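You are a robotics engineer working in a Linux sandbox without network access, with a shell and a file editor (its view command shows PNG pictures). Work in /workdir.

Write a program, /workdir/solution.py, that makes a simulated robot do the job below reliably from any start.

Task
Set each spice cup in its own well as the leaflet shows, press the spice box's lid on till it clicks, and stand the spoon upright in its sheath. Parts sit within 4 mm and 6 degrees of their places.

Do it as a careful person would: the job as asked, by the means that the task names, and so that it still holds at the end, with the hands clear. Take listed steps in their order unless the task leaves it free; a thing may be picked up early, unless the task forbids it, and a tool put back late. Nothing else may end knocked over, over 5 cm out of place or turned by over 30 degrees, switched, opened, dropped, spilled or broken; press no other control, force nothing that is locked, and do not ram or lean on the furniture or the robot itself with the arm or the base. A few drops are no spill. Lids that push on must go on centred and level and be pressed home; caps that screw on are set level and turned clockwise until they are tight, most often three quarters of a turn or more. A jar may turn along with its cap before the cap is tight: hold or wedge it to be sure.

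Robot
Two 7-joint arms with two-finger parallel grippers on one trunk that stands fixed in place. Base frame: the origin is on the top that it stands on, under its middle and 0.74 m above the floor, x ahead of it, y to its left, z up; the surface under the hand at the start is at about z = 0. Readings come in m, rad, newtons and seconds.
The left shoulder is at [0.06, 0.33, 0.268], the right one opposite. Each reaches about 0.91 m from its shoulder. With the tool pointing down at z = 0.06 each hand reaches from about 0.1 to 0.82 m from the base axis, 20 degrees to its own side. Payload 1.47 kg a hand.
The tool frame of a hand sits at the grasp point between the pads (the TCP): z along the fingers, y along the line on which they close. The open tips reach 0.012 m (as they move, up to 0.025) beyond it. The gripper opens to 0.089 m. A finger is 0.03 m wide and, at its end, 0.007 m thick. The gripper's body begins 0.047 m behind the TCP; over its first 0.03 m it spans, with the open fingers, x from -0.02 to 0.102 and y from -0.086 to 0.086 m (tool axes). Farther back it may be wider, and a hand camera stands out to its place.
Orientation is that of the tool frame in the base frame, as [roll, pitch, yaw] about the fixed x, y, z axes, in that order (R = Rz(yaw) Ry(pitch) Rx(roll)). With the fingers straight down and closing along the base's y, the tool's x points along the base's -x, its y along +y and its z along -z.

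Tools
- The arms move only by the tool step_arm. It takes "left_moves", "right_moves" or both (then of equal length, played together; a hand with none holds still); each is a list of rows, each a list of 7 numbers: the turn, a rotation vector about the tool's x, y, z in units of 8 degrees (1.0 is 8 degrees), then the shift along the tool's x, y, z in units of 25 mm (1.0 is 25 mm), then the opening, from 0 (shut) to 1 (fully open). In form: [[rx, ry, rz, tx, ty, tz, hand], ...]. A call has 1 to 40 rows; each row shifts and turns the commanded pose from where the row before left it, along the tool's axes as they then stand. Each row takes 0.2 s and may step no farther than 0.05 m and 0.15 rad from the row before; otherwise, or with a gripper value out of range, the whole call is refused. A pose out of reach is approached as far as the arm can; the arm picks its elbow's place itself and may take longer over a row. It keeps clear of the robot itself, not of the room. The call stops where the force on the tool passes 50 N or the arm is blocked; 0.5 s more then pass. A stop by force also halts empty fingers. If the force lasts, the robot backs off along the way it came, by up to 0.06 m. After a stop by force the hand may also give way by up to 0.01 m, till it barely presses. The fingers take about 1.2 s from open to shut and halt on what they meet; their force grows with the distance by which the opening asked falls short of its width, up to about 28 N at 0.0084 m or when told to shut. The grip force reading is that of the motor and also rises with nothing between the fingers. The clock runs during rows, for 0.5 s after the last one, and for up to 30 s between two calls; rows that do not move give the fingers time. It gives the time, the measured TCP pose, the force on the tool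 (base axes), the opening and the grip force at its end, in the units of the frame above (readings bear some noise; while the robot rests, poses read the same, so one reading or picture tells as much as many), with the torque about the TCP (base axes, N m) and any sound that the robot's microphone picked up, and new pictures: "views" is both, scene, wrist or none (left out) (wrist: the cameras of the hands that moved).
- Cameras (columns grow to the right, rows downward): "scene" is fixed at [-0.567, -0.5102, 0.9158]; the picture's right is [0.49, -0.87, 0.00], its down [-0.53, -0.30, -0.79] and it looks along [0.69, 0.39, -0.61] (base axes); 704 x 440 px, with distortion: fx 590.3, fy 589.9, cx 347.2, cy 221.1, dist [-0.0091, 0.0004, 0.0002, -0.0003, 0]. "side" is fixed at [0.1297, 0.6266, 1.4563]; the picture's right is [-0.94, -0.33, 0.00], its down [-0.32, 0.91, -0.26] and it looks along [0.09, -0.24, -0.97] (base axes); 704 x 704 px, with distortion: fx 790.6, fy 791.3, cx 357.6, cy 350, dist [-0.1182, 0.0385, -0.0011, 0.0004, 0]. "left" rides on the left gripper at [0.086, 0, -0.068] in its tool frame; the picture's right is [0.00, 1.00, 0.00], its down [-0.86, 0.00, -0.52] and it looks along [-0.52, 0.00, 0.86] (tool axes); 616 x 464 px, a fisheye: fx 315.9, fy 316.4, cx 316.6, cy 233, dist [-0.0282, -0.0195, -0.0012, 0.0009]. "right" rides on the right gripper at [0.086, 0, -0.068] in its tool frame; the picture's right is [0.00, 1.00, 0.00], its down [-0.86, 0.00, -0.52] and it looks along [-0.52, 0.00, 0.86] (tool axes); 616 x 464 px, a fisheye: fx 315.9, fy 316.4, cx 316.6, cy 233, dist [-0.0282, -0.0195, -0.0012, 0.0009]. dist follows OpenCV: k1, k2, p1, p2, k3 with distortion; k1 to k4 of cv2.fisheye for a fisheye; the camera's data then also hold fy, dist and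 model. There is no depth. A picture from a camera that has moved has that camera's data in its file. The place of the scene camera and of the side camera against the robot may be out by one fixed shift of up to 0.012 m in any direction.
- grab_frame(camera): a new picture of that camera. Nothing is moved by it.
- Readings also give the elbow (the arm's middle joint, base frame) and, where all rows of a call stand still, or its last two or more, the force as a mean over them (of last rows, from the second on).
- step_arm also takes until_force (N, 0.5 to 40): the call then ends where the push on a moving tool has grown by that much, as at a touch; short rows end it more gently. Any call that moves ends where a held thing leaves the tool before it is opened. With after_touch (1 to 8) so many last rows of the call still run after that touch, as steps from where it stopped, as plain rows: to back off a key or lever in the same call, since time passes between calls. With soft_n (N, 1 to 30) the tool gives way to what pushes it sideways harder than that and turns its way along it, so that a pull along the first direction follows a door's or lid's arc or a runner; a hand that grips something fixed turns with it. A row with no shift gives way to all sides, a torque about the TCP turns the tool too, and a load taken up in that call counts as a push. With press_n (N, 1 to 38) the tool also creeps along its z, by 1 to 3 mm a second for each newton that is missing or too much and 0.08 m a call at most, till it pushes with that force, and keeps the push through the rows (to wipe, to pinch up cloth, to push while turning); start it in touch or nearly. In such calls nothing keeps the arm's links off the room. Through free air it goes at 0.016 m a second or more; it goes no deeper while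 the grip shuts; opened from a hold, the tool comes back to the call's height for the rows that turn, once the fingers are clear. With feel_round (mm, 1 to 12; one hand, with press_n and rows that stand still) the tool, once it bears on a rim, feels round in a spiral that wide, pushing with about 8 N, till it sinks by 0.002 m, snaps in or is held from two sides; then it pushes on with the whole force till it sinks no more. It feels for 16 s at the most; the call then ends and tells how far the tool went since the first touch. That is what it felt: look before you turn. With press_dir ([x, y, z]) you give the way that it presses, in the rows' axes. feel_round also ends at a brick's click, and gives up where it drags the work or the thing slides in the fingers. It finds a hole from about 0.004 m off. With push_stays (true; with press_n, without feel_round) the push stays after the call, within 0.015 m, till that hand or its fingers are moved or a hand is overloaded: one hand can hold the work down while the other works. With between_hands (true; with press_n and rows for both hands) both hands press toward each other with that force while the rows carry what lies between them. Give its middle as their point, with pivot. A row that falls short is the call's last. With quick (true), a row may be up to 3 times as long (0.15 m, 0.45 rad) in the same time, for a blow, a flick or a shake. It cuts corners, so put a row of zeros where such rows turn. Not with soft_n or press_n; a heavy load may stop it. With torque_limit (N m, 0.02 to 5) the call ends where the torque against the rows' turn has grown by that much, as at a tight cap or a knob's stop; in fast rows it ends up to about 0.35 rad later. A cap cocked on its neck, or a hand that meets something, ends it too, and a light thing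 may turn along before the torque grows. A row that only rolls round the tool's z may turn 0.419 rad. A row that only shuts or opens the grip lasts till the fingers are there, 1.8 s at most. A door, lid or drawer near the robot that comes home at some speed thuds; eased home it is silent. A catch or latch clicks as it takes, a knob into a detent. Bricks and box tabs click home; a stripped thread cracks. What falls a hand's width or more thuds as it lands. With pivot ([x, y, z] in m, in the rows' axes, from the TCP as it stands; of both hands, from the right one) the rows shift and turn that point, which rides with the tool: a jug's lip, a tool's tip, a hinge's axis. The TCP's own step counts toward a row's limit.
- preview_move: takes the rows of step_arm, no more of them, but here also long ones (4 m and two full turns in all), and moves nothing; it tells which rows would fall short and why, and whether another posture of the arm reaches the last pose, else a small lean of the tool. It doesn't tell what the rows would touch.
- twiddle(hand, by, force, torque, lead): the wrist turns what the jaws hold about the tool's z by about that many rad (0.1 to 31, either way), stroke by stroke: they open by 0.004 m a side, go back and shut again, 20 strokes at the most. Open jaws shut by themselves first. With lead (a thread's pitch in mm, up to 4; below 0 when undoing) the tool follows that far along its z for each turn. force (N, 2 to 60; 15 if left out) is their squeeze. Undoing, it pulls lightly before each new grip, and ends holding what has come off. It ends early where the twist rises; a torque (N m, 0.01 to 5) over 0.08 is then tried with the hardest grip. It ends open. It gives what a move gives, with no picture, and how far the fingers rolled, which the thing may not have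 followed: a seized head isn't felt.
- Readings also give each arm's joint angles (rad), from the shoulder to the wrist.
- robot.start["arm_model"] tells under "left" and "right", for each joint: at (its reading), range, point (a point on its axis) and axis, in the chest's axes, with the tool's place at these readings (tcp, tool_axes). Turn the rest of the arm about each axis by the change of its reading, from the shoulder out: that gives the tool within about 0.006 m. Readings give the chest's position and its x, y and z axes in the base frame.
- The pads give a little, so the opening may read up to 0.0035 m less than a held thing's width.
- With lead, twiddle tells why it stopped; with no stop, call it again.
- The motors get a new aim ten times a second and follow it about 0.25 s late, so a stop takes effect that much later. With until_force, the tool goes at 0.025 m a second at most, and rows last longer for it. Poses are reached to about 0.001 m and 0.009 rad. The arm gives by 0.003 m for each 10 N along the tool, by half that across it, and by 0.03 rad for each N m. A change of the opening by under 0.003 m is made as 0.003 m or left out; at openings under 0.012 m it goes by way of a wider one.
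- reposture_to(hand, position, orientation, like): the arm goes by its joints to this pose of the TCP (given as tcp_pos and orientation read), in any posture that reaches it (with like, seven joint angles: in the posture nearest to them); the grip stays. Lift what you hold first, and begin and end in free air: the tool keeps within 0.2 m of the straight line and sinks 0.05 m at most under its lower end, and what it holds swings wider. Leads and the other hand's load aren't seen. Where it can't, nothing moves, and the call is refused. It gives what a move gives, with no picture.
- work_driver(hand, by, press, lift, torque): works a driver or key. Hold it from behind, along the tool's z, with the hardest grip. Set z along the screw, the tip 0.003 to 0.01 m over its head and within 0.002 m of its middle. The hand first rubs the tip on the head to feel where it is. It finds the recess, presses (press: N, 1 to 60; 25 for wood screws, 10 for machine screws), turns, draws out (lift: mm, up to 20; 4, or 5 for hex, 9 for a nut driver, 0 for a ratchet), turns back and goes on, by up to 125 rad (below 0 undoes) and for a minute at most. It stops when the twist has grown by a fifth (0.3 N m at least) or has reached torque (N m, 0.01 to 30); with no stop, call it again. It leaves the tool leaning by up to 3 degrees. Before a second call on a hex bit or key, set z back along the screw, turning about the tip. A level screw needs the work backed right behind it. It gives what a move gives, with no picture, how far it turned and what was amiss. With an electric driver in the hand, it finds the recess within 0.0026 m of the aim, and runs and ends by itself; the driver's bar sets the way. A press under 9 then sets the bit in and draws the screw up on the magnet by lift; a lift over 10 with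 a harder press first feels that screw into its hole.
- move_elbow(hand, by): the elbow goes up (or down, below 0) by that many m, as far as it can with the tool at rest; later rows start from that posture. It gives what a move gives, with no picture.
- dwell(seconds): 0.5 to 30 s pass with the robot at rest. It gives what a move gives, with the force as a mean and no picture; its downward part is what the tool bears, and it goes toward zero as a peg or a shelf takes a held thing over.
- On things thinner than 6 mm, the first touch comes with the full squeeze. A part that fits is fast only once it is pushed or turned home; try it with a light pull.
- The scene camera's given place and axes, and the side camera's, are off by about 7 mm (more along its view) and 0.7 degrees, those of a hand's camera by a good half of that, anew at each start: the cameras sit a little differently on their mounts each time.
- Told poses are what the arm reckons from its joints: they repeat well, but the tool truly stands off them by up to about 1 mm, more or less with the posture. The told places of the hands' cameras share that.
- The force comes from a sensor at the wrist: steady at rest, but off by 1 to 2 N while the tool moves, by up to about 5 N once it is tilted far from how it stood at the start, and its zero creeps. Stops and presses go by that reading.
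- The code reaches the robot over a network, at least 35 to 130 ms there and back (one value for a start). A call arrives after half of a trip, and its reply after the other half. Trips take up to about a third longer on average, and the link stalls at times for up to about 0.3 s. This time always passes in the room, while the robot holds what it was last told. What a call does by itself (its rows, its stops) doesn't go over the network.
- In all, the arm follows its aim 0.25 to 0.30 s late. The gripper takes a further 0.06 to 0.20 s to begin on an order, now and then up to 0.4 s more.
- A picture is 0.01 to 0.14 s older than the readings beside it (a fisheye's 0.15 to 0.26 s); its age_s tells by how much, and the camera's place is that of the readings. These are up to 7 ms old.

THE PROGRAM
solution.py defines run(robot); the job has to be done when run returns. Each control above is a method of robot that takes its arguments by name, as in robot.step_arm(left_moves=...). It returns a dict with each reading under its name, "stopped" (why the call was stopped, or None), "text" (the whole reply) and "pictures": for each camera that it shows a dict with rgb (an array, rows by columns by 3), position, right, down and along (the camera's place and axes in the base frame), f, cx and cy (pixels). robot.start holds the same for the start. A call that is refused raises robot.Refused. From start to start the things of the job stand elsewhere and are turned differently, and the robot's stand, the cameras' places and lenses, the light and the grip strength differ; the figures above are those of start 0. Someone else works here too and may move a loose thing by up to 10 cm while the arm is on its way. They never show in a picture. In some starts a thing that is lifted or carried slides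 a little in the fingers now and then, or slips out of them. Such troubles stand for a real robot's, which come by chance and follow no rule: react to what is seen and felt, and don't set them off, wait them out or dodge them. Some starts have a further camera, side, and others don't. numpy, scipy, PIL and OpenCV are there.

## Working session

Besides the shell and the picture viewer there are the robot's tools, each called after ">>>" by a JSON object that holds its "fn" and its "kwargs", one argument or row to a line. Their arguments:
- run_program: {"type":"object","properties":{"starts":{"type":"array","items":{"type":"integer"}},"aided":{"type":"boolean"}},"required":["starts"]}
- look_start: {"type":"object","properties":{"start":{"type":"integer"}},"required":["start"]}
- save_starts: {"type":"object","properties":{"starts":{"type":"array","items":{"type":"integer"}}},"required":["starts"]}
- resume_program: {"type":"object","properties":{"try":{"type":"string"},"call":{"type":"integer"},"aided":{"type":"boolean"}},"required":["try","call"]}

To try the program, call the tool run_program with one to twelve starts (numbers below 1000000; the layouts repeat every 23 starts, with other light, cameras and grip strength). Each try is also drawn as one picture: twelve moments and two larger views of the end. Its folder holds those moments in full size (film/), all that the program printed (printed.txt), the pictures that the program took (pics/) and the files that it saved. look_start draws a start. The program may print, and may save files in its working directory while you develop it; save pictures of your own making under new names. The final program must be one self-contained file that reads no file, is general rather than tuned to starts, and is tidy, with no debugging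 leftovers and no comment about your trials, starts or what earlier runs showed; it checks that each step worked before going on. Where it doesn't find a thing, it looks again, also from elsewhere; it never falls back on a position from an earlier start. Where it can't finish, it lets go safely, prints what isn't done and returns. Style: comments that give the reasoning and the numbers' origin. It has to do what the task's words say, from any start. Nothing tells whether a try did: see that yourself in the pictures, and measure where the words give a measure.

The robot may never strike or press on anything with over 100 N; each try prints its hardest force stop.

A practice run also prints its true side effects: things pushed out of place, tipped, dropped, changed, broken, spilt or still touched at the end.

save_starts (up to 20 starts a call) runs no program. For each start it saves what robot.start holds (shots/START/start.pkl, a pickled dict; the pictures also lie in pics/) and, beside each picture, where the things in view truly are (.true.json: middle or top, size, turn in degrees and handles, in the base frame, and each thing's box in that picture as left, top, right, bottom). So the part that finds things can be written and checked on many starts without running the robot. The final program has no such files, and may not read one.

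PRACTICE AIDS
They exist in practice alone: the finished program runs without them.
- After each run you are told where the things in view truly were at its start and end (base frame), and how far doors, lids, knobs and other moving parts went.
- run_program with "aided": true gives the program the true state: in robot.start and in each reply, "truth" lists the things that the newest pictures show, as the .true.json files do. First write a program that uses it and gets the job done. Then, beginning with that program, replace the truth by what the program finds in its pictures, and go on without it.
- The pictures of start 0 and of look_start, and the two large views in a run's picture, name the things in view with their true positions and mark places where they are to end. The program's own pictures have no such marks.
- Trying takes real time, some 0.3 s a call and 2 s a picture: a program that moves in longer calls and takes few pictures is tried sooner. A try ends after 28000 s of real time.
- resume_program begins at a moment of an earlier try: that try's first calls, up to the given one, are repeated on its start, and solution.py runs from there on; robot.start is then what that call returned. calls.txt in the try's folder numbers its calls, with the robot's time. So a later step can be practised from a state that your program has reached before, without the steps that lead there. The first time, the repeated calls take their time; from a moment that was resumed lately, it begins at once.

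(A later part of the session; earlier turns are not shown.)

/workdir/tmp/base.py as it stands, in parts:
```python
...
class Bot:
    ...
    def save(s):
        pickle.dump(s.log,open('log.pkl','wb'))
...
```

```bash
cd /workdir; cmp solution.py tmp/final_v6.py && cmp solution.py runs/043_start237/solution.py && echo same; python - <<'E'
import numpy as np
# box x y yaw | salt turmeric chilli cardamom mustard coriander cumin | spoon x y yaw | lid  (mm)
D={226:"398 132 -147 410 140 356 106 413 76 467 110 464 174 407 204 354 169 308 74 -147 410 140",
227:"405 141 124 413 129 378 182 348 124 384 71 449 75 477 132 442 185 346 229 124 413 128",
228:"378 135 135 388 125 343 171 326 108 372 62 434 79 451 141 406 187 303 212 134 389 125",
229:"414 120 -122 423 132 387 78 452 76 487 131 456 186 393 189 358 136 357 31 -122 422 132",
230:"392 109 142 405 100 353 139 344 76 395 37 454 60 464 124 413 164 308 175 142 404 100",
231:"381 142 -150 394 150 338 117 393 85 449 117 449 181 393 213 338 181 289 88 -150 393 149",
232:"336 124 -135 347 135 301 89 363 72 408 118 392 180 330 197 285 151 260 48 -135 347 134",
233:"391 157 -136 402 168 356 123 417 104 463 149 449 212 386 230 341 185 314 85 -136 402 167",
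234:"419 134 -148 431 142 376 107 433 78 488 112 486 175 428 206 374 172 329 77 -147 431 142",
235:"419 118 -138 430 129 383 85 443 64 491 108 478 170 417 190 369 148 340 46 -138 430 128",
236:"364 141 -135 374 151 329 106 391 89 437 135 419 197 358 213 313 167 289 66 -135 374 151",
237:"406 144 147 417 136 364 172 362 107 415 72 472 102 475 166 422 200 315 202 148 418 137"}
u=lambda d:np.array([np.cos(np.radians(d)),np.sin(np.radians(d))])
for s,t in D.items():
    v=np.array(t.split(),float); a=v[2]; c=v[:2]-14.8*u(a); cups=v[3:17].reshape(7,2)
    want=[c]+[c+64*u(a+60*k) for k in range(6)]
    print(s,'cups %.1f spoon %.1f mm %d deg lid %.1f'%(np.linalg.norm(cups-want,axis=1).max(),np.linalg.norm(v[17:19]-c-121*u(a)),v[19]-a,np.linalg.norm(v[20:]-c)))
E
ls runs/043_start229/pics | grep png | sed -n 18,42p | tr '\n' ' '
```

```text
same
226 cups 1.1 spoon 0.9 mm 0 deg lid 0.4
227 cups 1.5 spoon 0.4 mm 0 deg lid 0.8
228 cups 1.2 spoon 1.9 mm -1 deg lid 0.7
229 cups 1.4 spoon 1.3 mm 0 deg lid 0.6
230 cups 1.3 spoon 0.7 mm 0 deg lid 0.4
231 cups 0.9 spoon 0.9 mm 0 deg lid 0.9
232 cups 0.8 spoon 1.3 mm 0 deg lid 0.7
233 cups 1.3 spoon 1.9 mm 0 deg lid 0.5
234 cups 1.6 spoon 0.7 mm 1 deg lid 0.6
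235 cups 1.3 spoon 0.9 mm 0 deg lid 0.1
236 cups 1.1 spoon 0.1 mm 0 deg lid 0.7
237 cups 1.4 spoon 1.9 mm 1 deg lid 1.1
067_right.png 071_right.png 084_left.png 086_left.png 090_left.png 093_left.png 096_left.png 103_left.png 107_left.png 109_left.png 113_left.png 115_left.png 118_left.png 121_left.png 123_left.png 125_left.png 130_left.png 134_left.png 136_left.png 139_left.png 140_left.png 151_right.png 153_right.png 156_right.png 160_right.png 
```

```bash
cd /workdir; python - <<'E'
from PIL import Image, ImageDraw
ns=['096','103','107','109','113','125','130','140']
W,H=308,232
im=Image.new('RGB',(W*4,H*2))
for i,n in enumerate(ns):
    p=Image.open(f'runs/043_start229/pics/{n}_left.png').convert('RGB').resize((W,H)); ImageDraw.Draw(p).text((4,4),n,fill='yellow'); im.paste(p,(i%4*W,i//4*H))
im.save('tmp/a.png')
# the last wrist picture of every try
import glob
im=Image.new('RGB',(W*4,H*3))
for i,d in enumerate(sorted(glob.glob('runs/043_*'))):
    f=sorted(glob.glob(d+'/pics/*.png'))[-1]
    p=Image.open(f).convert('RGB').resize((W,H)); ImageDraw.Draw(p).text((4,4),d[-3:],fill='yellow'); im.paste(p,(i%4*W,i//4*H))
im.save('tmp/b.png')
E
```

```text
(no output)
```

View /workdir/tmp/a.png

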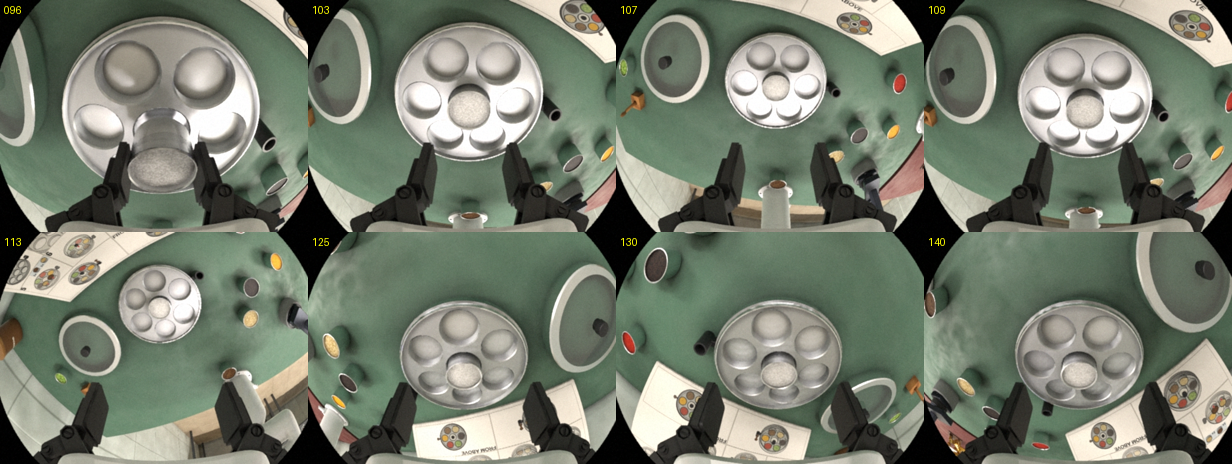

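View /workdir/tmp/b.png

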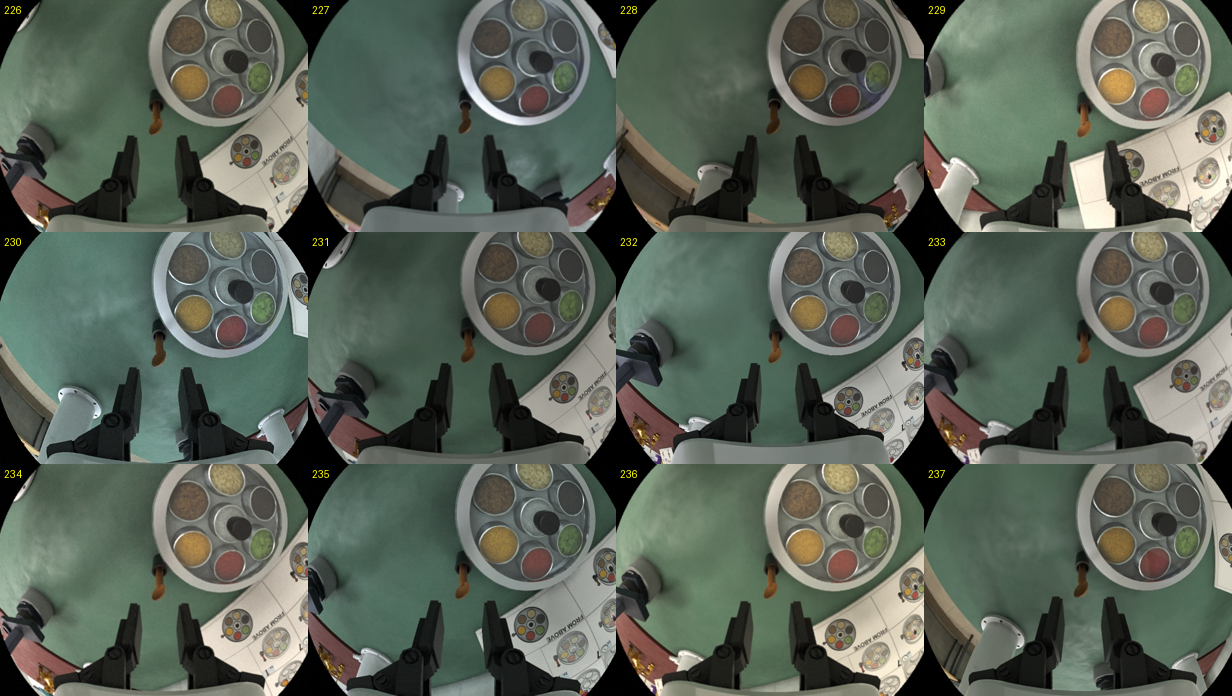

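>>> {"fn": "run_program", "kwargs": {
  "starts": [238,239,240,241,242,243,244,245,246,247,248],
  "aided": false
}}

```text
start 238: the program ran to its end; ended at 636 s after 362 calls; force stops 0; side effects: none; picture: runs/044_start238/film.png
truly, at the start (base frame, m): spice box middle [0.376, 0.123, 0.02], turned -121.0 degrees; salt cup middle [0.411, 0.552, 0.021], turned 5.0 degrees; turmeric cup middle [0.281, -0.077, 0.021], turned -38.0 degrees; chilli cup middle [0.204, 0.217, 0.021], turned -134.0 degrees; cardamom cup middle [0.275, 0.443, 0.021], turned 40.0 degrees; mustard seed cup middle [0.249, 0.276, 0.021], turned -142.0 degrees; coriander cup middle [0.192, -0.112, 0.021], turned -179.0 degrees; cumin cup middle [0.236, -0.014, 0.021], turned 39.0 degrees; spice spoon middle [0.565, 0.527, 0.055], turned -169.0 degrees; spice box lid middle [0.591, 0.283, 0.027], turned -132.0 degrees; leaflet middle [0.593, -0.042, 0.133], turned -135.0 degrees; spoon stand middle [0.565, 0.527, 0.014], turned -169.0 degrees
truly, at the end (base frame, m): spice box middle [0.376, 0.123, 0.02], turned -121.0 degrees; salt cup middle [0.384, 0.135, 0.025], turned -58.0 degrees; turmeric cup middle [0.351, 0.081, 0.025], turned -73.0 degrees; chilli cup middle [0.415, 0.079, 0.025], turned -72.0 degrees; cardamom cup middle [0.447, 0.134, 0.025], turned 11.0 degrees; mustard seed cup middle [0.418, 0.19, 0.025], turned -78.0 degrees; coriander cup middle [0.354, 0.192, 0.025], turned -98.0 degrees; cumin cup middle [0.321, 0.137, 0.025], turned -36.0 degrees; spice spoon middle [0.32, 0.031, 0.055], turned -121.0 degrees; spice box lid middle [0.384, 0.136, 0.049], turned -154.0 degrees; second socket switch middle [0.316, -0.458, 0.407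], turned to -7.0 degrees (shut -7.0, open 7.0)
truly, parts that move: second socket switch turns from -7 (shut) to 7 (open) degrees: -7 at the start, -7 to -7 on the way, -7 at the end
Setback: the fingers missed the coriander.

start 239: the program ran to its end; ended at 635 s after 360 calls; force stops 0; side effects: none; picture: runs/044_start239/film.png
truly, at the start (base frame, m): spice box middle [0.391, 0.15, 0.02], turned -141.0 degrees; salt cup middle [0.588, 0.62, 0.021], turned -104.0 degrees; turmeric cup middle [0.294, -0.067, 0.021], turned 117.0 degrees; chilli cup middle [0.12, 0.018, 0.021], turned -132.0 degrees; cardamom cup middle [0.356, 0.443, 0.021], turned 20.0 degrees; mustard seed cup middle [0.267, 0.275, 0.021], turned -89.0 degrees; coriander cup middle [0.18, 0.087, 0.021], turned 9.0 degrees; cumin cup middle [0.253, 0.008, 0.021], turned 156.0 degrees; spice spoon middle [0.476, 0.49, 0.055], turned -161.0 degrees; spice box lid middle [0.598, 0.3, 0.027], turned -135.0 degrees; leaflet middle [0.56, -0.043, 0.133], turned -135.0 degrees; spoon stand middle [0.476, 0.49, 0.014], turned -161.0 degrees
truly, at the end (base frame, m): spice box middle [0.391, 0.15, 0.02], turned -141.0 degrees; salt cup middle [0.402, 0.159, 0.025], turned -160.0 degrees; turmeric cup middle [0.352, 0.119, 0.025], turned 45.0 degrees; chilli cup middle [0.413, 0.096, 0.025], turned 1.0 degrees; cardamom cup middle [0.462, 0.136, 0.025], turned 7.0 degrees; mustard seed cup middle [0.452, 0.198, 0.025], turned -49.0 degrees; coriander cup middle [0.393, 0.224, 0.025], turned 6.0 degrees; cumin cup middle [0.342, 0.183, 0.025], turned 167.0 degrees; spice spoon middle [0.307, 0.084, 0.055], turned -141.0 degrees; spice box lid middle [0.402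, 0.159, 0.049], turned -158.0 degrees; second socket switch middle [0.316, -0.458, 0.407], turned to -7.0 degrees (shut -7.0, open 7.0); spoon stand middle [0.476, 0.49, 0.014], turned -161.0 degrees
truly, parts that move: second socket switch turns from -7 (shut) to 7 (open) degrees: -7 at the start, -7 to -7 on the way, -7 at the end
Setback: the chilli slipped out of the fingers.
Setback: the chilli is not where it was.
Setback: the coriander slipped out of the fingers.

start 240: the program ran to its end; ended at 836 s after 450 calls; force stops 0; side effects: none; picture: runs/044_start240/film.png
truly, at the start (base frame, m): spice box middle [0.345, 0.162, 0.02], turned 135.0 degrees; salt cup middle [0.394, 0.483, 0.021], turned 160.0 degrees; turmeric cup middle [0.043, 0.145, 0.021], turned -38.0 degrees; chilli cup middle [0.18, 0.055, 0.021], turned 167.0 degrees; cardamom cup middle [0.663, 0.406, 0.021], turned -48.0 degrees; mustard seed cup middle [0.087, -0.16, 0.021], turned 20.0 degrees; coriander cup middle [0.193, 0.325, 0.021], turned 70.0 degrees; cumin cup middle [0.219, -0.142, 0.021], turned 16.0 degrees; spice spoon middle [0.661, 0.501, 0.055], turned -145.0 degrees; spice box lid middle [0.55, 0.301, 0.027], turned -137.0 degrees; leaflet middle [0.557, -0.063, 0.133], turned -135.0 degrees; spoon stand middle [0.661, 0.501, 0.014], turned -145.0 degrees
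truly, at the end (base frame, m): spice box middle [0.345, 0.162, 0.02], turned 135.0 degrees; salt cup middle [0.355, 0.152, 0.025], turned 104.0 degrees; turmeric cup middle [0.31, 0.198, 0.025], turned -20.0 degrees; chilli cup middle [0.293, 0.135, 0.025], turned -117.0 degrees; cardamom cup middle [0.338, 0.09, 0.025], turned 169.0 degrees; mustard seed cup middle [0.401, 0.108, 0.025], turned -132.0 degrees; coriander cup middle [0.418, 0.169, 0.025], turned 90.0 degrees; cumin cup middle [0.372, 0.214, 0.025], turned 26.0 degrees; spice spoon middle [0.269, 0.239, 0.055], turned 135.0 degrees; spice box lid middle [0.355, 0.152, 0.049], turned -165.0 degrees; second socket switch middle [0.316, -0.458, 0.407], turned to -7.0 degrees (shut -7.0, open 7.0)
truly, parts that move: second socket switch turns from -7 (shut) to 7 (open) degrees: -7 at the start, -7 to -7 on the way, -7 at the end
Setback: the chilli is not where it was.
Setback: the mustard seed slipped out of the fingers.

start 241: the program ran to its end; ended at 704 s after 403 calls; force stops 0; side effects: none; picture: runs/044_start241/film.png
truly, at the start (base frame, m): spice box middle [0.345, 0.175, 0.02], turned -136.0 degrees; salt cup middle [0.194, 0.254, 0.021], turned 113.0 degrees; turmeric cup middle [0.103, -0.162, 0.021], turned -69.0 degrees; chilli cup middle [0.203, 0.063, 0.021], turned -76.0 degrees; cardamom cup middle [0.425, 0.356, 0.021], turned 0.0 degrees; mustard seed cup middle [0.154, -0.077, 0.021], turned 3.0 degrees; coriander cup middle [0.333, -0.056, 0.021], turned 49.0 degrees; cumin cup middle [0.132, 0.141, 0.021], turned 66.0 degrees; spice spoon middle [0.571, 0.516, 0.055], turned -167.0 degrees; spice box lid middle [0.598, 0.3, 0.027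], turned -135.0 degrees; leaflet middle [0.577, -0.043, 0.133], turned -133.0 degrees; spoon stand middle [0.571, 0.516, 0.014], turned -167.0 degrees
truly, at the end (base frame, m): spice box middle [0.345, 0.175, 0.02], turned -136.0 degrees; salt cup middle [0.356, 0.185, 0.025], turned 118.0 degrees; turmeric cup middle [0.308, 0.141, 0.025], turned 9.0 degrees; chilli cup middle [0.371, 0.123, 0.025], turned -34.0 degrees; cardamom cup middle [0.417, 0.169, 0.025], turned -18.0 degrees; mustard seed cup middle [0.401, 0.23, 0.025], turned -13.0 degrees; coriander cup middle [0.34, 0.248, 0.025], turned 103.0 degrees; cumin cup middle [0.295, 0.203, 0.025], turned 62.0 degrees; spice spoon middle [0.267, 0.101, 0.055], turned -136.0 degrees; spice box lid middle [0.355, 0.185, 0.049], turned -158.0 degrees; second socket switch middle [0.316, -0.458, 0.407], turned to -7.0 degrees (shut -7.0, open 7.0)
truly, parts that move: second socket switch turns from -7 (shut) to 7 (open) degrees: -7 at the start, -7 to -7 on the way, -7 at the end
Setback: the chilli slipped out of the fingers.
Setback: the coriander slipped out of the fingers.
Setback: the coriander slipped out of the fingers.

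start 242: the program ran to its end; ended at 680 s after 402 calls; force stops 0; side effects: none; picture: runs/044_start242/film.png
truly, at the start (base frame, m): spice box middle [0.4, 0.14, 0.02], turned -132.0 degrees; salt cup middle [0.371, 0.473, 0.021], turned -8.0 degrees; turmeric cup middle [0.073, -0.142, 0.021], turned -1.0 degrees; chilli cup middle [0.351, -0.066, 0.021], turned -35.0 degrees; cardamom cup middle [0.197, 0.268, 0.021], turned 128.0 degrees; mustard seed cup middle [0.193, -0.029, 0.021], turned -118.0 degrees; coriander cup middle [0.144, 0.057, 0.021], turned -8.0 degrees; cumin cup middle [0.075, 0.176, 0.021], turned -11.0 degrees; spice spoon middle [0.607, 0.541, 0.055], turned -98.0 degrees; spice box lid middle [0.607, 0.298, 0.027], turned -135.0 degrees; leaflet middle [0.56, -0.069, 0.133], turned -136.0 degrees; spoon stand middle [0.607, 0.541, 0.014], turned -98.0 degrees
truly, at the end (base frame, m): spice box middle [0.4, 0.14, 0.02], turned -132.0 degrees; salt cup middle [0.41, 0.151, 0.025], turned -59.0 degrees; turmeric cup middle [0.367, 0.103, 0.025], turned -22.0 degrees; chilli cup middle [0.43, 0.09, 0.025], turned 16.0 degrees; cardamom cup middle [0.473, 0.137, 0.025], turned 142.0 degrees; mustard seed cup middle [0.453, 0.199, 0.025], turned -131.0 degrees; coriander cup middle [0.391, 0.212, 0.025], turned 25.0 degrees; cumin cup middle [0.348, 0.164, 0.025], turned 34.0 degrees; spice spoon middle [0.329, 0.062, 0.055], turned -132.0 degrees; spice box lid middle [0.41, 0.151, 0.049], turned -167.0 degrees; second socket switch middle [0.316, -0.458, 0.407], turned to -7.0 degrees (shut -7.0, open 7.0)
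truly, parts that move: second socket switch turns from -7 (shut) to 7 (open) degrees: -7 at the start, -7 to -7 on the way, -7 at the end
Setback: the cardamom slipped out of the fingers.
Setback: the lid slipped out of the fingers.
Setback: the lid is not where it was.
Setback: the lid slipped out of the fingers.

start 243: the program ran to its end; ended at 573 s after 337 calls; force stops 0; side effects: none; picture: runs/044_start243/film.png
truly, at the start (base frame, m): spice box middle [0.429, 0.149, 0.02], turned -119.0 degrees; salt cup middle [0.338, 0.332, 0.021], turned 162.0 degrees; turmeric cup middle [0.308, 0.011, 0.021], turned -135.0 degrees; chilli cup middle [0.175, 0.036, 0.021], turned -38.0 degrees; cardamom cup middle [0.379, 0.521, 0.021], turned -15.0 degrees; mustard seed cup middle [0.043, -0.149, 0.021], turned -165.0 degrees; coriander cup middle [0.176, 0.241, 0.021], turned -68.0 degrees; cumin cup middle [0.083, 0.054, 0.021], turned -149.0 degrees; spice spoon middle [0.504, 0.432, 0.055], turned -164.0 degrees; spice box lid middle [0.642, 0.321, 0.027], turned -140.0 degrees; leaflet middle [0.593, -0.042, 0.133], turned -135.0 degrees; spoon stand middle [0.504, 0.432, 0.014], turned -164.0 degrees
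truly, at the end (base frame, m): spice box middle [0.429, 0.149, 0.02], turned -119.0 degrees; salt cup middle [0.437, 0.162, 0.025], turned 118.0 degrees; turmeric cup middle [0.406, 0.106, 0.025], turned -35.0 degrees; chilli cup middle [0.469, 0.107, 0.025], turned -18.0 degrees; cardamom cup middle [0.5, 0.163, 0.025], turned -47.0 degrees; mustard seed cup middle [0.467, 0.218, 0.025], turned 170.0 degrees; coriander cup middle [0.404, 0.216, 0.025], turned -88.0 degrees; cumin cup middle [0.373, 0.161, 0.025], turned 162.0 degrees; spice spoon middle [0.378, 0.056, 0.055], turned -119.0 degrees; spice box lid middle [0.436, 0.162, 0.049], turned -167.0 degrees; second socket switch middle [0.316, -0.458, 0.407], turned to -7.0 degrees (shut -7.0, open 7.0)
truly, parts that move: second socket switch turns from -7 (shut) to 7 (open) degrees: -7 at the start, -7 to -7 on the way, -7 at the end
Setback: the salt slipped out of the fingers.

start 244: the program ran to its end; ended at 899 s after 487 calls; force stops 0; side effects: none; picture: runs/044_start244/film.png
truly, at the start (base frame, m): spice box middle [0.373, 0.126, 0.02], turned -137.0 degrees; salt cup middle [0.485, 0.537, 0.021], turned -108.0 degrees; turmeric cup middle [0.09, -0.161, 0.021], turned -110.0 degrees; chilli cup middle [0.251, 0.012, 0.021], turned 50.0 degrees; cardamom cup middle [0.288, 0.326, 0.021], turned -14.0 degrees; mustard seed cup middle [0.27, -0.136, 0.021], turned 45.0 degrees; coriander cup middle [0.136, 0.142, 0.021], turned 106.0 degrees; cumin cup middle [0.143, -0.076, 0.021], turned -119.0 degrees; spice spoon middle [0.623, 0.507, 0.055], turned -140.0 degrees; spice box lid middle [0.566, 0.306, 0.027], turned -140.0 degrees; leaflet middle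 [0.536, -0.074, 0.133], turned -136.0 degrees; spoon stand middle [0.623, 0.507, 0.014], turned -140.0 degrees
truly, at the end (base frame, m): spice box middle [0.373, 0.126, 0.02], turned -137.0 degrees; salt cup middle [0.384, 0.136, 0.025], turned -159.0 degrees; turmeric cup middle [0.337, 0.092, 0.025], turned -78.0 degrees; chilli cup middle [0.398, 0.073, 0.025], turned 71.0 degrees; cardamom cup middle [0.446, 0.118, 0.025], turned 60.0 degrees; mustard seed cup middle [0.431, 0.18, 0.025], turned 2.0 degrees; coriander cup middle [0.37, 0.199, 0.025], turned 66.0 degrees; cumin cup middle [0.322, 0.154, 0.025], turned -69.0 degrees; spice spoon middle [0.295, 0.053, 0.055], turned -136.0 degrees; spice box lid middle [0.384, 0.136, 0.049], turned -169.0 degrees; second socket switch middle [0.316, -0.458, 0.407], turned to -7.0 degrees (shut -7.0, open 7.0)
truly, parts that move: second socket switch turns from -7 (shut) to 7 (open) degrees: -7 at the start, -7 to -7 on the way, -7 at the end
Setback: the turmeric slipped out of the fingers.
Setback: the turmeric slipped out of the fingers.
Setback: the mustard seed is not where it was.
Setback: the cardamom slipped out of the fingers.

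start 245: the program ran to its end; ended at 578 s after 326 calls; force stops 0; side effects: none; picture: runs/044_start245/film.png
truly, at the start (base frame, m): spice box middle [0.388, 0.142, 0.02], turned -136.0 degrees; salt cup middle [0.35, 0.455, 0.021], turned -131.0 degrees; turmeric cup middle [0.105, -0.039, 0.021], turned -11.0 degrees; chilli cup middle [0.159, 0.04, 0.021], turned 5.0 degrees; cardamom cup middle [0.264, 0.325, 0.021], turned 172.0 degrees; mustard seed cup middle [0.3, -0.079, 0.021], turned 27.0 degrees; coriander cup middle [0.16, 0.235, 0.021], turned -37.0 degrees; cumin cup middle [0.156, -0.106, 0.021], turned -58.0 degrees; spice spoon middle [0.503, 0.549, 0.055], turned -168.0 degrees; spice box lid middle [0.598, 0.3, 0.027], turned -135.0 degrees; leaflet middle [0.576, -0.049, 0.133], turned -136.0 degrees; spoon stand middle [0.503, 0.549, 0.014], turned -168.0 degrees
truly, at the end (base frame, m): spice box middle [0.388, 0.142, 0.02], turned -136.0 degrees; salt cup middle [0.399, 0.153, 0.025], turned 178.0 degrees; turmeric cup middle [0.352, 0.108, 0.025], turned 45.0 degrees; chilli cup middle [0.416, 0.09, 0.025], turned 42.0 degrees; cardamom cup middle [0.462, 0.135, 0.025], turned 158.0 degrees; mustard seed cup middle [0.445, 0.198, 0.025], turned 34.0 degrees; coriander cup middle [0.384, 0.214, 0.025], turned -72.0 degrees; cumin cup middle [0.337, 0.17, 0.025], turned 26.0 degrees; spice spoon middle [0.312, 0.068, 0.055], turned -136.0 degrees; spice box lid middle [0.399, 0.152, 0.049], turned -159.0 degrees; second socket switch middle [0.316, -0.458, 0.407], turned to -7.0 degrees (shut -7.0, open 7.0); spoon stand middle [0.504, 0.549, 0.014], turned -168.0 degrees
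truly, parts that move: second socket switch turns from -7 (shut) to 7 (open) degrees: -7 at the start, -7 to -7 on the way, -7 at the end
Setback: the cardamom slipped out of the fingers.

start 246: the program ran to its end; ended at 558 s after 326 calls; force stops 0; side effects: none; picture: runs/044_start246/film.png
truly, at the start (base frame, m): spice box middle [0.391, 0.103, 0.02], turned 135.0 degrees; salt cup middle [0.359, 0.357, 0.021], turned 127.0 degrees; turmeric cup middle [0.234, 0.184, 0.021], turned 146.0 degrees; chilli cup middle [0.225, 0.303, 0.021], turned -79.0 degrees; cardamom cup middle [0.395, 0.431, 0.021], turned -148.0 degrees; mustard seed cup middle [0.299, -0.094, 0.021], turned -135.0 degrees; coriander cup middle [0.074, 0.138, 0.021], turned 98.0 degrees; cumin cup middle [0.211, -0.043, 0.021], turned -52.0 degrees; spice spoon middle [0.687, 0.429, 0.055], turned -137.0 degrees; spice box lid middle [0.598, 0.3, 0.027], turned -135.0 degrees; leaflet middle [0.585, -0.033, 0.133], turned -134.0 degrees
truly, at the end (base frame, m): spice box middle [0.391, 0.103, 0.02], turned 135.0 degrees; salt cup middle [0.401, 0.093, 0.025], turned 71.0 degrees; turmeric cup middle [0.357, 0.138, 0.025], turned 122.0 degrees; chilli cup middle [0.339, 0.076, 0.025], turned -69.0 degrees; cardamom cup middle [0.385, 0.03, 0.025], turned 92.0 degrees; mustard seed cup middle [0.446, 0.047, 0.025], turned -60.0 degrees; coriander cup middle [0.463, 0.109, 0.025], turned -160.0 degrees; cumin cup middle [0.418, 0.154, 0.025], turned -65.0 degrees; spice spoon middle [0.317, 0.178, 0.055], turned 135.0 degrees; spice box lid middle [0.401, 0.093, 0.049], turned -167.0 degrees; second socket switch middle [0.316, -0.458, 0.407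], turned to -7.0 degrees (shut -7.0, open 7.0)
truly, parts that move: second socket switch turns from -7 (shut) to 7 (open) degrees: -7 at the start, -7 to -7 on the way, -7 at the end

start 247: the program ran to its end; ended at 577 s after 341 calls; force stops 0; side effects: none; picture: runs/044_start247/film.png
truly, at the start (base frame, m): spice box middle [0.371, 0.145, 0.02], turned 143.0 degrees; salt cup middle [0.411, 0.455, 0.021], turned 119.0 degrees; turmeric cup middle [0.214, -0.101, 0.021], turned 94.0 degrees; chilli cup middle [0.239, -0.015, 0.021], turned 137.0 degrees; cardamom cup middle [0.46, 0.569, 0.021], turned -117.0 degrees; mustard seed cup middle [0.268, 0.313, 0.021], turned 38.0 degrees; coriander cup middle [0.163, 0.249, 0.021], turned 50.0 degrees; cumin cup middle [0.075, 0.147, 0.021], turned -135.0 degrees; spice spoon middle [0.626, 0.497, 0.055], turned -152.0 degrees; spice box lid middle [0.598, 0.3, 0.027], turned -135.0 degrees; leaflet middle [0.579, -0.037, 0.133], turned -137.0 degrees; spoon stand middle [0.626, 0.497, 0.014], turned -152.0 degrees
truly, at the end (base frame, m): spice box middle [0.371, 0.145, 0.02], turned 143.0 degrees; salt cup middle [0.383, 0.137, 0.025], turned 68.0 degrees; turmeric cup middle [0.331, 0.175, 0.025], turned 154.0 degrees; chilli cup middle [0.324, 0.111, 0.025], turned 111.0 degrees; cardamom cup middle [0.375, 0.072, 0.025], turned 113.0 degrees; mustard seed cup middle [0.434, 0.097, 0.025], turned 10.0 degrees; coriander cup middle [0.443, 0.161, 0.025], turned 111.0 degrees; cumin cup middle [0.391, 0.2, 0.025], turned -161.0 degrees; spice spoon middle [0.287, 0.208, 0.055], turned 143.0 degrees; spice box lid middle [0.383, 0.136, 0.049], turned -163.0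 degrees; second socket switch middle [0.316, -0.458, 0.407], turned to -7.0 degrees (shut -7.0, open 7.0)
truly, parts that move: second socket switch turns from -7 (shut) to 7 (open) degrees: -7 at the start, -7 to -7 on the way, -7 at the end

start 248: the program ran to its end; ended at 701 s after 365 calls; force stops 0; side effects: none; picture: runs/044_start248/film.png
truly, at the start (base frame, m): spice box middle [0.334, 0.082, 0.02], turned -46.0 degrees; salt cup middle [0.523, 0.573, 0.021], turned -62.0 degrees; turmeric cup middle [0.104, -0.036, 0.021], turned -9.0 degrees; chilli cup middle [0.078, 0.079, 0.021], turned 128.0 degrees; cardamom cup middle [0.321, 0.34, 0.021], turned -113.0 degrees; mustard seed cup middle [0.025, -0.131, 0.021], turned 120.0 degrees; coriander cup middle [0.194, -0.125, 0.021], turned -11.0 degrees; cumin cup middle [0.206, 0.211, 0.021], turned -56.0 degrees; spice spoon middle [0.602, 0.397, 0.055], turned -162.0 degrees; spice box lid middle [0.527, 0.229, 0.027], turned -140.0 degrees; leaflet middle [0.581, -0.042, 0.133], turned -134.0 degrees; spoon stand middle [0.602, 0.397, 0.014], turned -162.0 degrees
truly, at the end (base frame, m): spice box middle [0.334, 0.082, 0.02], turned -46.0 degrees; salt cup middle [0.323, 0.092, 0.025], turned -136.0 degrees; turmeric cup middle [0.368, 0.047, 0.025], turned 135.0 degrees; chilli cup middle [0.386, 0.108, 0.025], turned 99.0 degrees; cardamom cup middle [0.341, 0.155, 0.025], turned 138.0 degrees; mustard seed cup middle [0.28, 0.139, 0.025], turned -125.0 degrees; coriander cup middle [0.261, 0.078, 0.025], turned -54.0 degrees; cumin cup middle [0.306, 0.032, 0.025], turned -137.0 degrees; spice spoon middle [0.408, 0.005, 0.055], turned -46.0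 degrees; spice box lid middle [0.324, 0.093, 0.049], turned -169.0 degrees; second socket switch middle [0.316, -0.458, 0.407], turned to -7.0 degrees (shut -7.0, open 7.0)
truly, parts that move: second socket switch turns from -7 (shut) to 7 (open) degrees: -7 at the start, -7 to -7 on the way, -7 at the end
Setback: the salt is not where it was.
Setback: the chilli slipped out of the fingers.
```

```bash
cd /workdir; cmp solution.py runs/044_start248/solution.py && echo same; cat runs/04[34]_*/printed.txt | sed -E 's/(salt|chilli|turmeric|mustard seed|cardamom|cumin|coriander)/CUP/' | sort | uniq -c; grep -l slipped runs/04[34]_*/printed.txt | wc -l; python - <<'E'
import numpy as np, glob
from PIL import Image, ImageDraw
D={238:"376 123 -121 384 135 351 81 415 79 447 134 418 190 354 192 321 137 320 31 -121 384 136",
239:"391 150 -141 402 159 352 119 413 96 462 136 452 198 393 224 342 183 307 84 -141 402 159",
240:"345 162 135 355 152 310 198 293 135 338 90 401 108 418 169 372 214 269 239 135 355 152",
241:"345 175 -136 356 185 308 141 371 123 417 169 401 230 340 248 295 203 267 101 -136 355 185",
242:"400 140 -132 410 151 367 103 430 90 473 137 453 199 391 212 348 164 329 62 -132 410 151",
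243:"429 149 -119 437 162 406 106 469 107 500 163 467 218 404 216 373 161 378 56 -119 436 162",
244:"373 126 -137 384 136 337 92 398 73 446 118 431 180 370 199 322 154 295 53 -136 384 136",
245:"388 142 -136 399 153 352 108 416 90 462 135 445 198 384 214 337 170 312 68 -136 399 152",
246:"391 103 135 401 93 357 138 339 76 385 30 446 47 463 109 418 154 317 178 135 401 93",
247:"371 145 143 383 137 331 175 324 111 375 72 434 97 443 161 391 200 287 208 143 383 136",
248:"334 82 -46 323 92 368 47 386 108 341 155 280 139 261 78 306 32 408 5 -46 324 93"}
u=lambda d:np.array([np.cos(np.radians(d)),np.sin(np.radians(d))])
for s,t in D.items():
    v=np.array(t.split(),float); a=v[2]; c=v[:2]-14.8*u(a); cups=v[3:17].reshape(7,2)
    want=[c]+[c+64*u(a+60*k) for k in range(6)]
    print(s,'cups %.1f spoon %.1f mm %d deg lid %.1f'%(np.linalg.norm(cups-want,axis=1).max(),np.linalg.norm(v[17:19]-c-121*u(a)),v[19]-a,np.linalg.norm(v[20:]-c)))
W,H=308,232
im=Image.new('RGB',(W*4,H*3))
for i,d in enumerate(sorted(glob.glob('runs/044_*'))):
    p=Image.open(sorted(glob.glob(d+'/pics/*.png'))[-1]).convert('RGB').resize((W,H)); ImageDraw.Draw(p).text((4,4),d[-3:],fill='yellow'); im.paste(p,(i%4*W,i//4*H))
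im.save('tmp/b.png')
E
grep -nE 'DEV|truth|open\(|pickle' solution.py
```

```text
same
      1 Setback: the CUP is not seen in its well.
      8 Setback: the CUP is not where it was.
     23 Setback: the CUP slipped out of the fingers.
      1 Setback: the fingers missed the CUP.
      1 Setback: the lid is not where it was.
      3 Setback: the lid slipped out of the fingers.
12
238 cups 1.5 spoon 1.6 mm 0 deg lid 0.5
239 cups 1.6 spoon 1.7 mm 0 deg lid 0.6
240 cups 1.7 spoon 2.1 mm 0 deg lid 0.7
241 cups 1.6 spoon 1.6 mm 0 deg lid 0.7
242 cups 0.9 spoon 0.9 mm 0 deg lid 0.1
243 cups 1.1 spoon 0.5 mm 0 deg lid 0.2
244 cups 1.2 spoon 0.7 mm 1 deg lid 0.2
245 cups 1.9 spoon 0.5 mm 0 deg lid 0.5
246 cups 0.8 spoon 1.1 mm 0 deg lid 0.7
247 cups 1.3 spoon 1.2 mm 0 deg lid 0.2
248 cups 1.0 spoon 0.6 mm 0 deg lid 0.5
```

View /workdir/tmp/b.png

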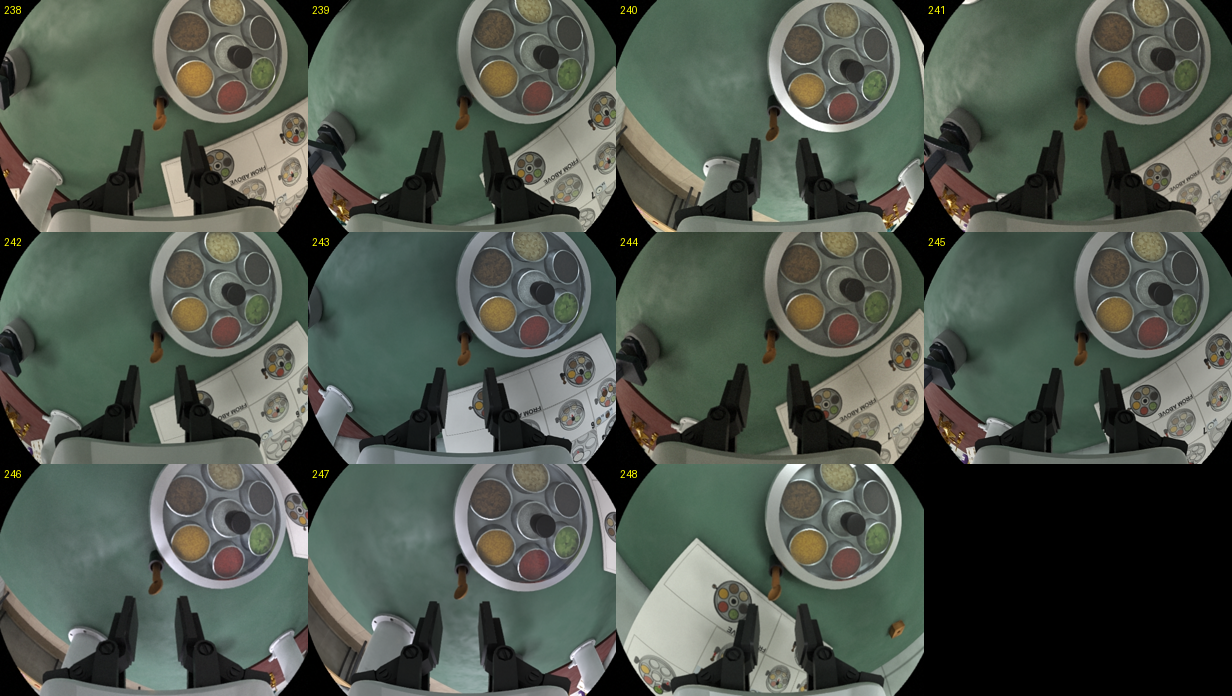

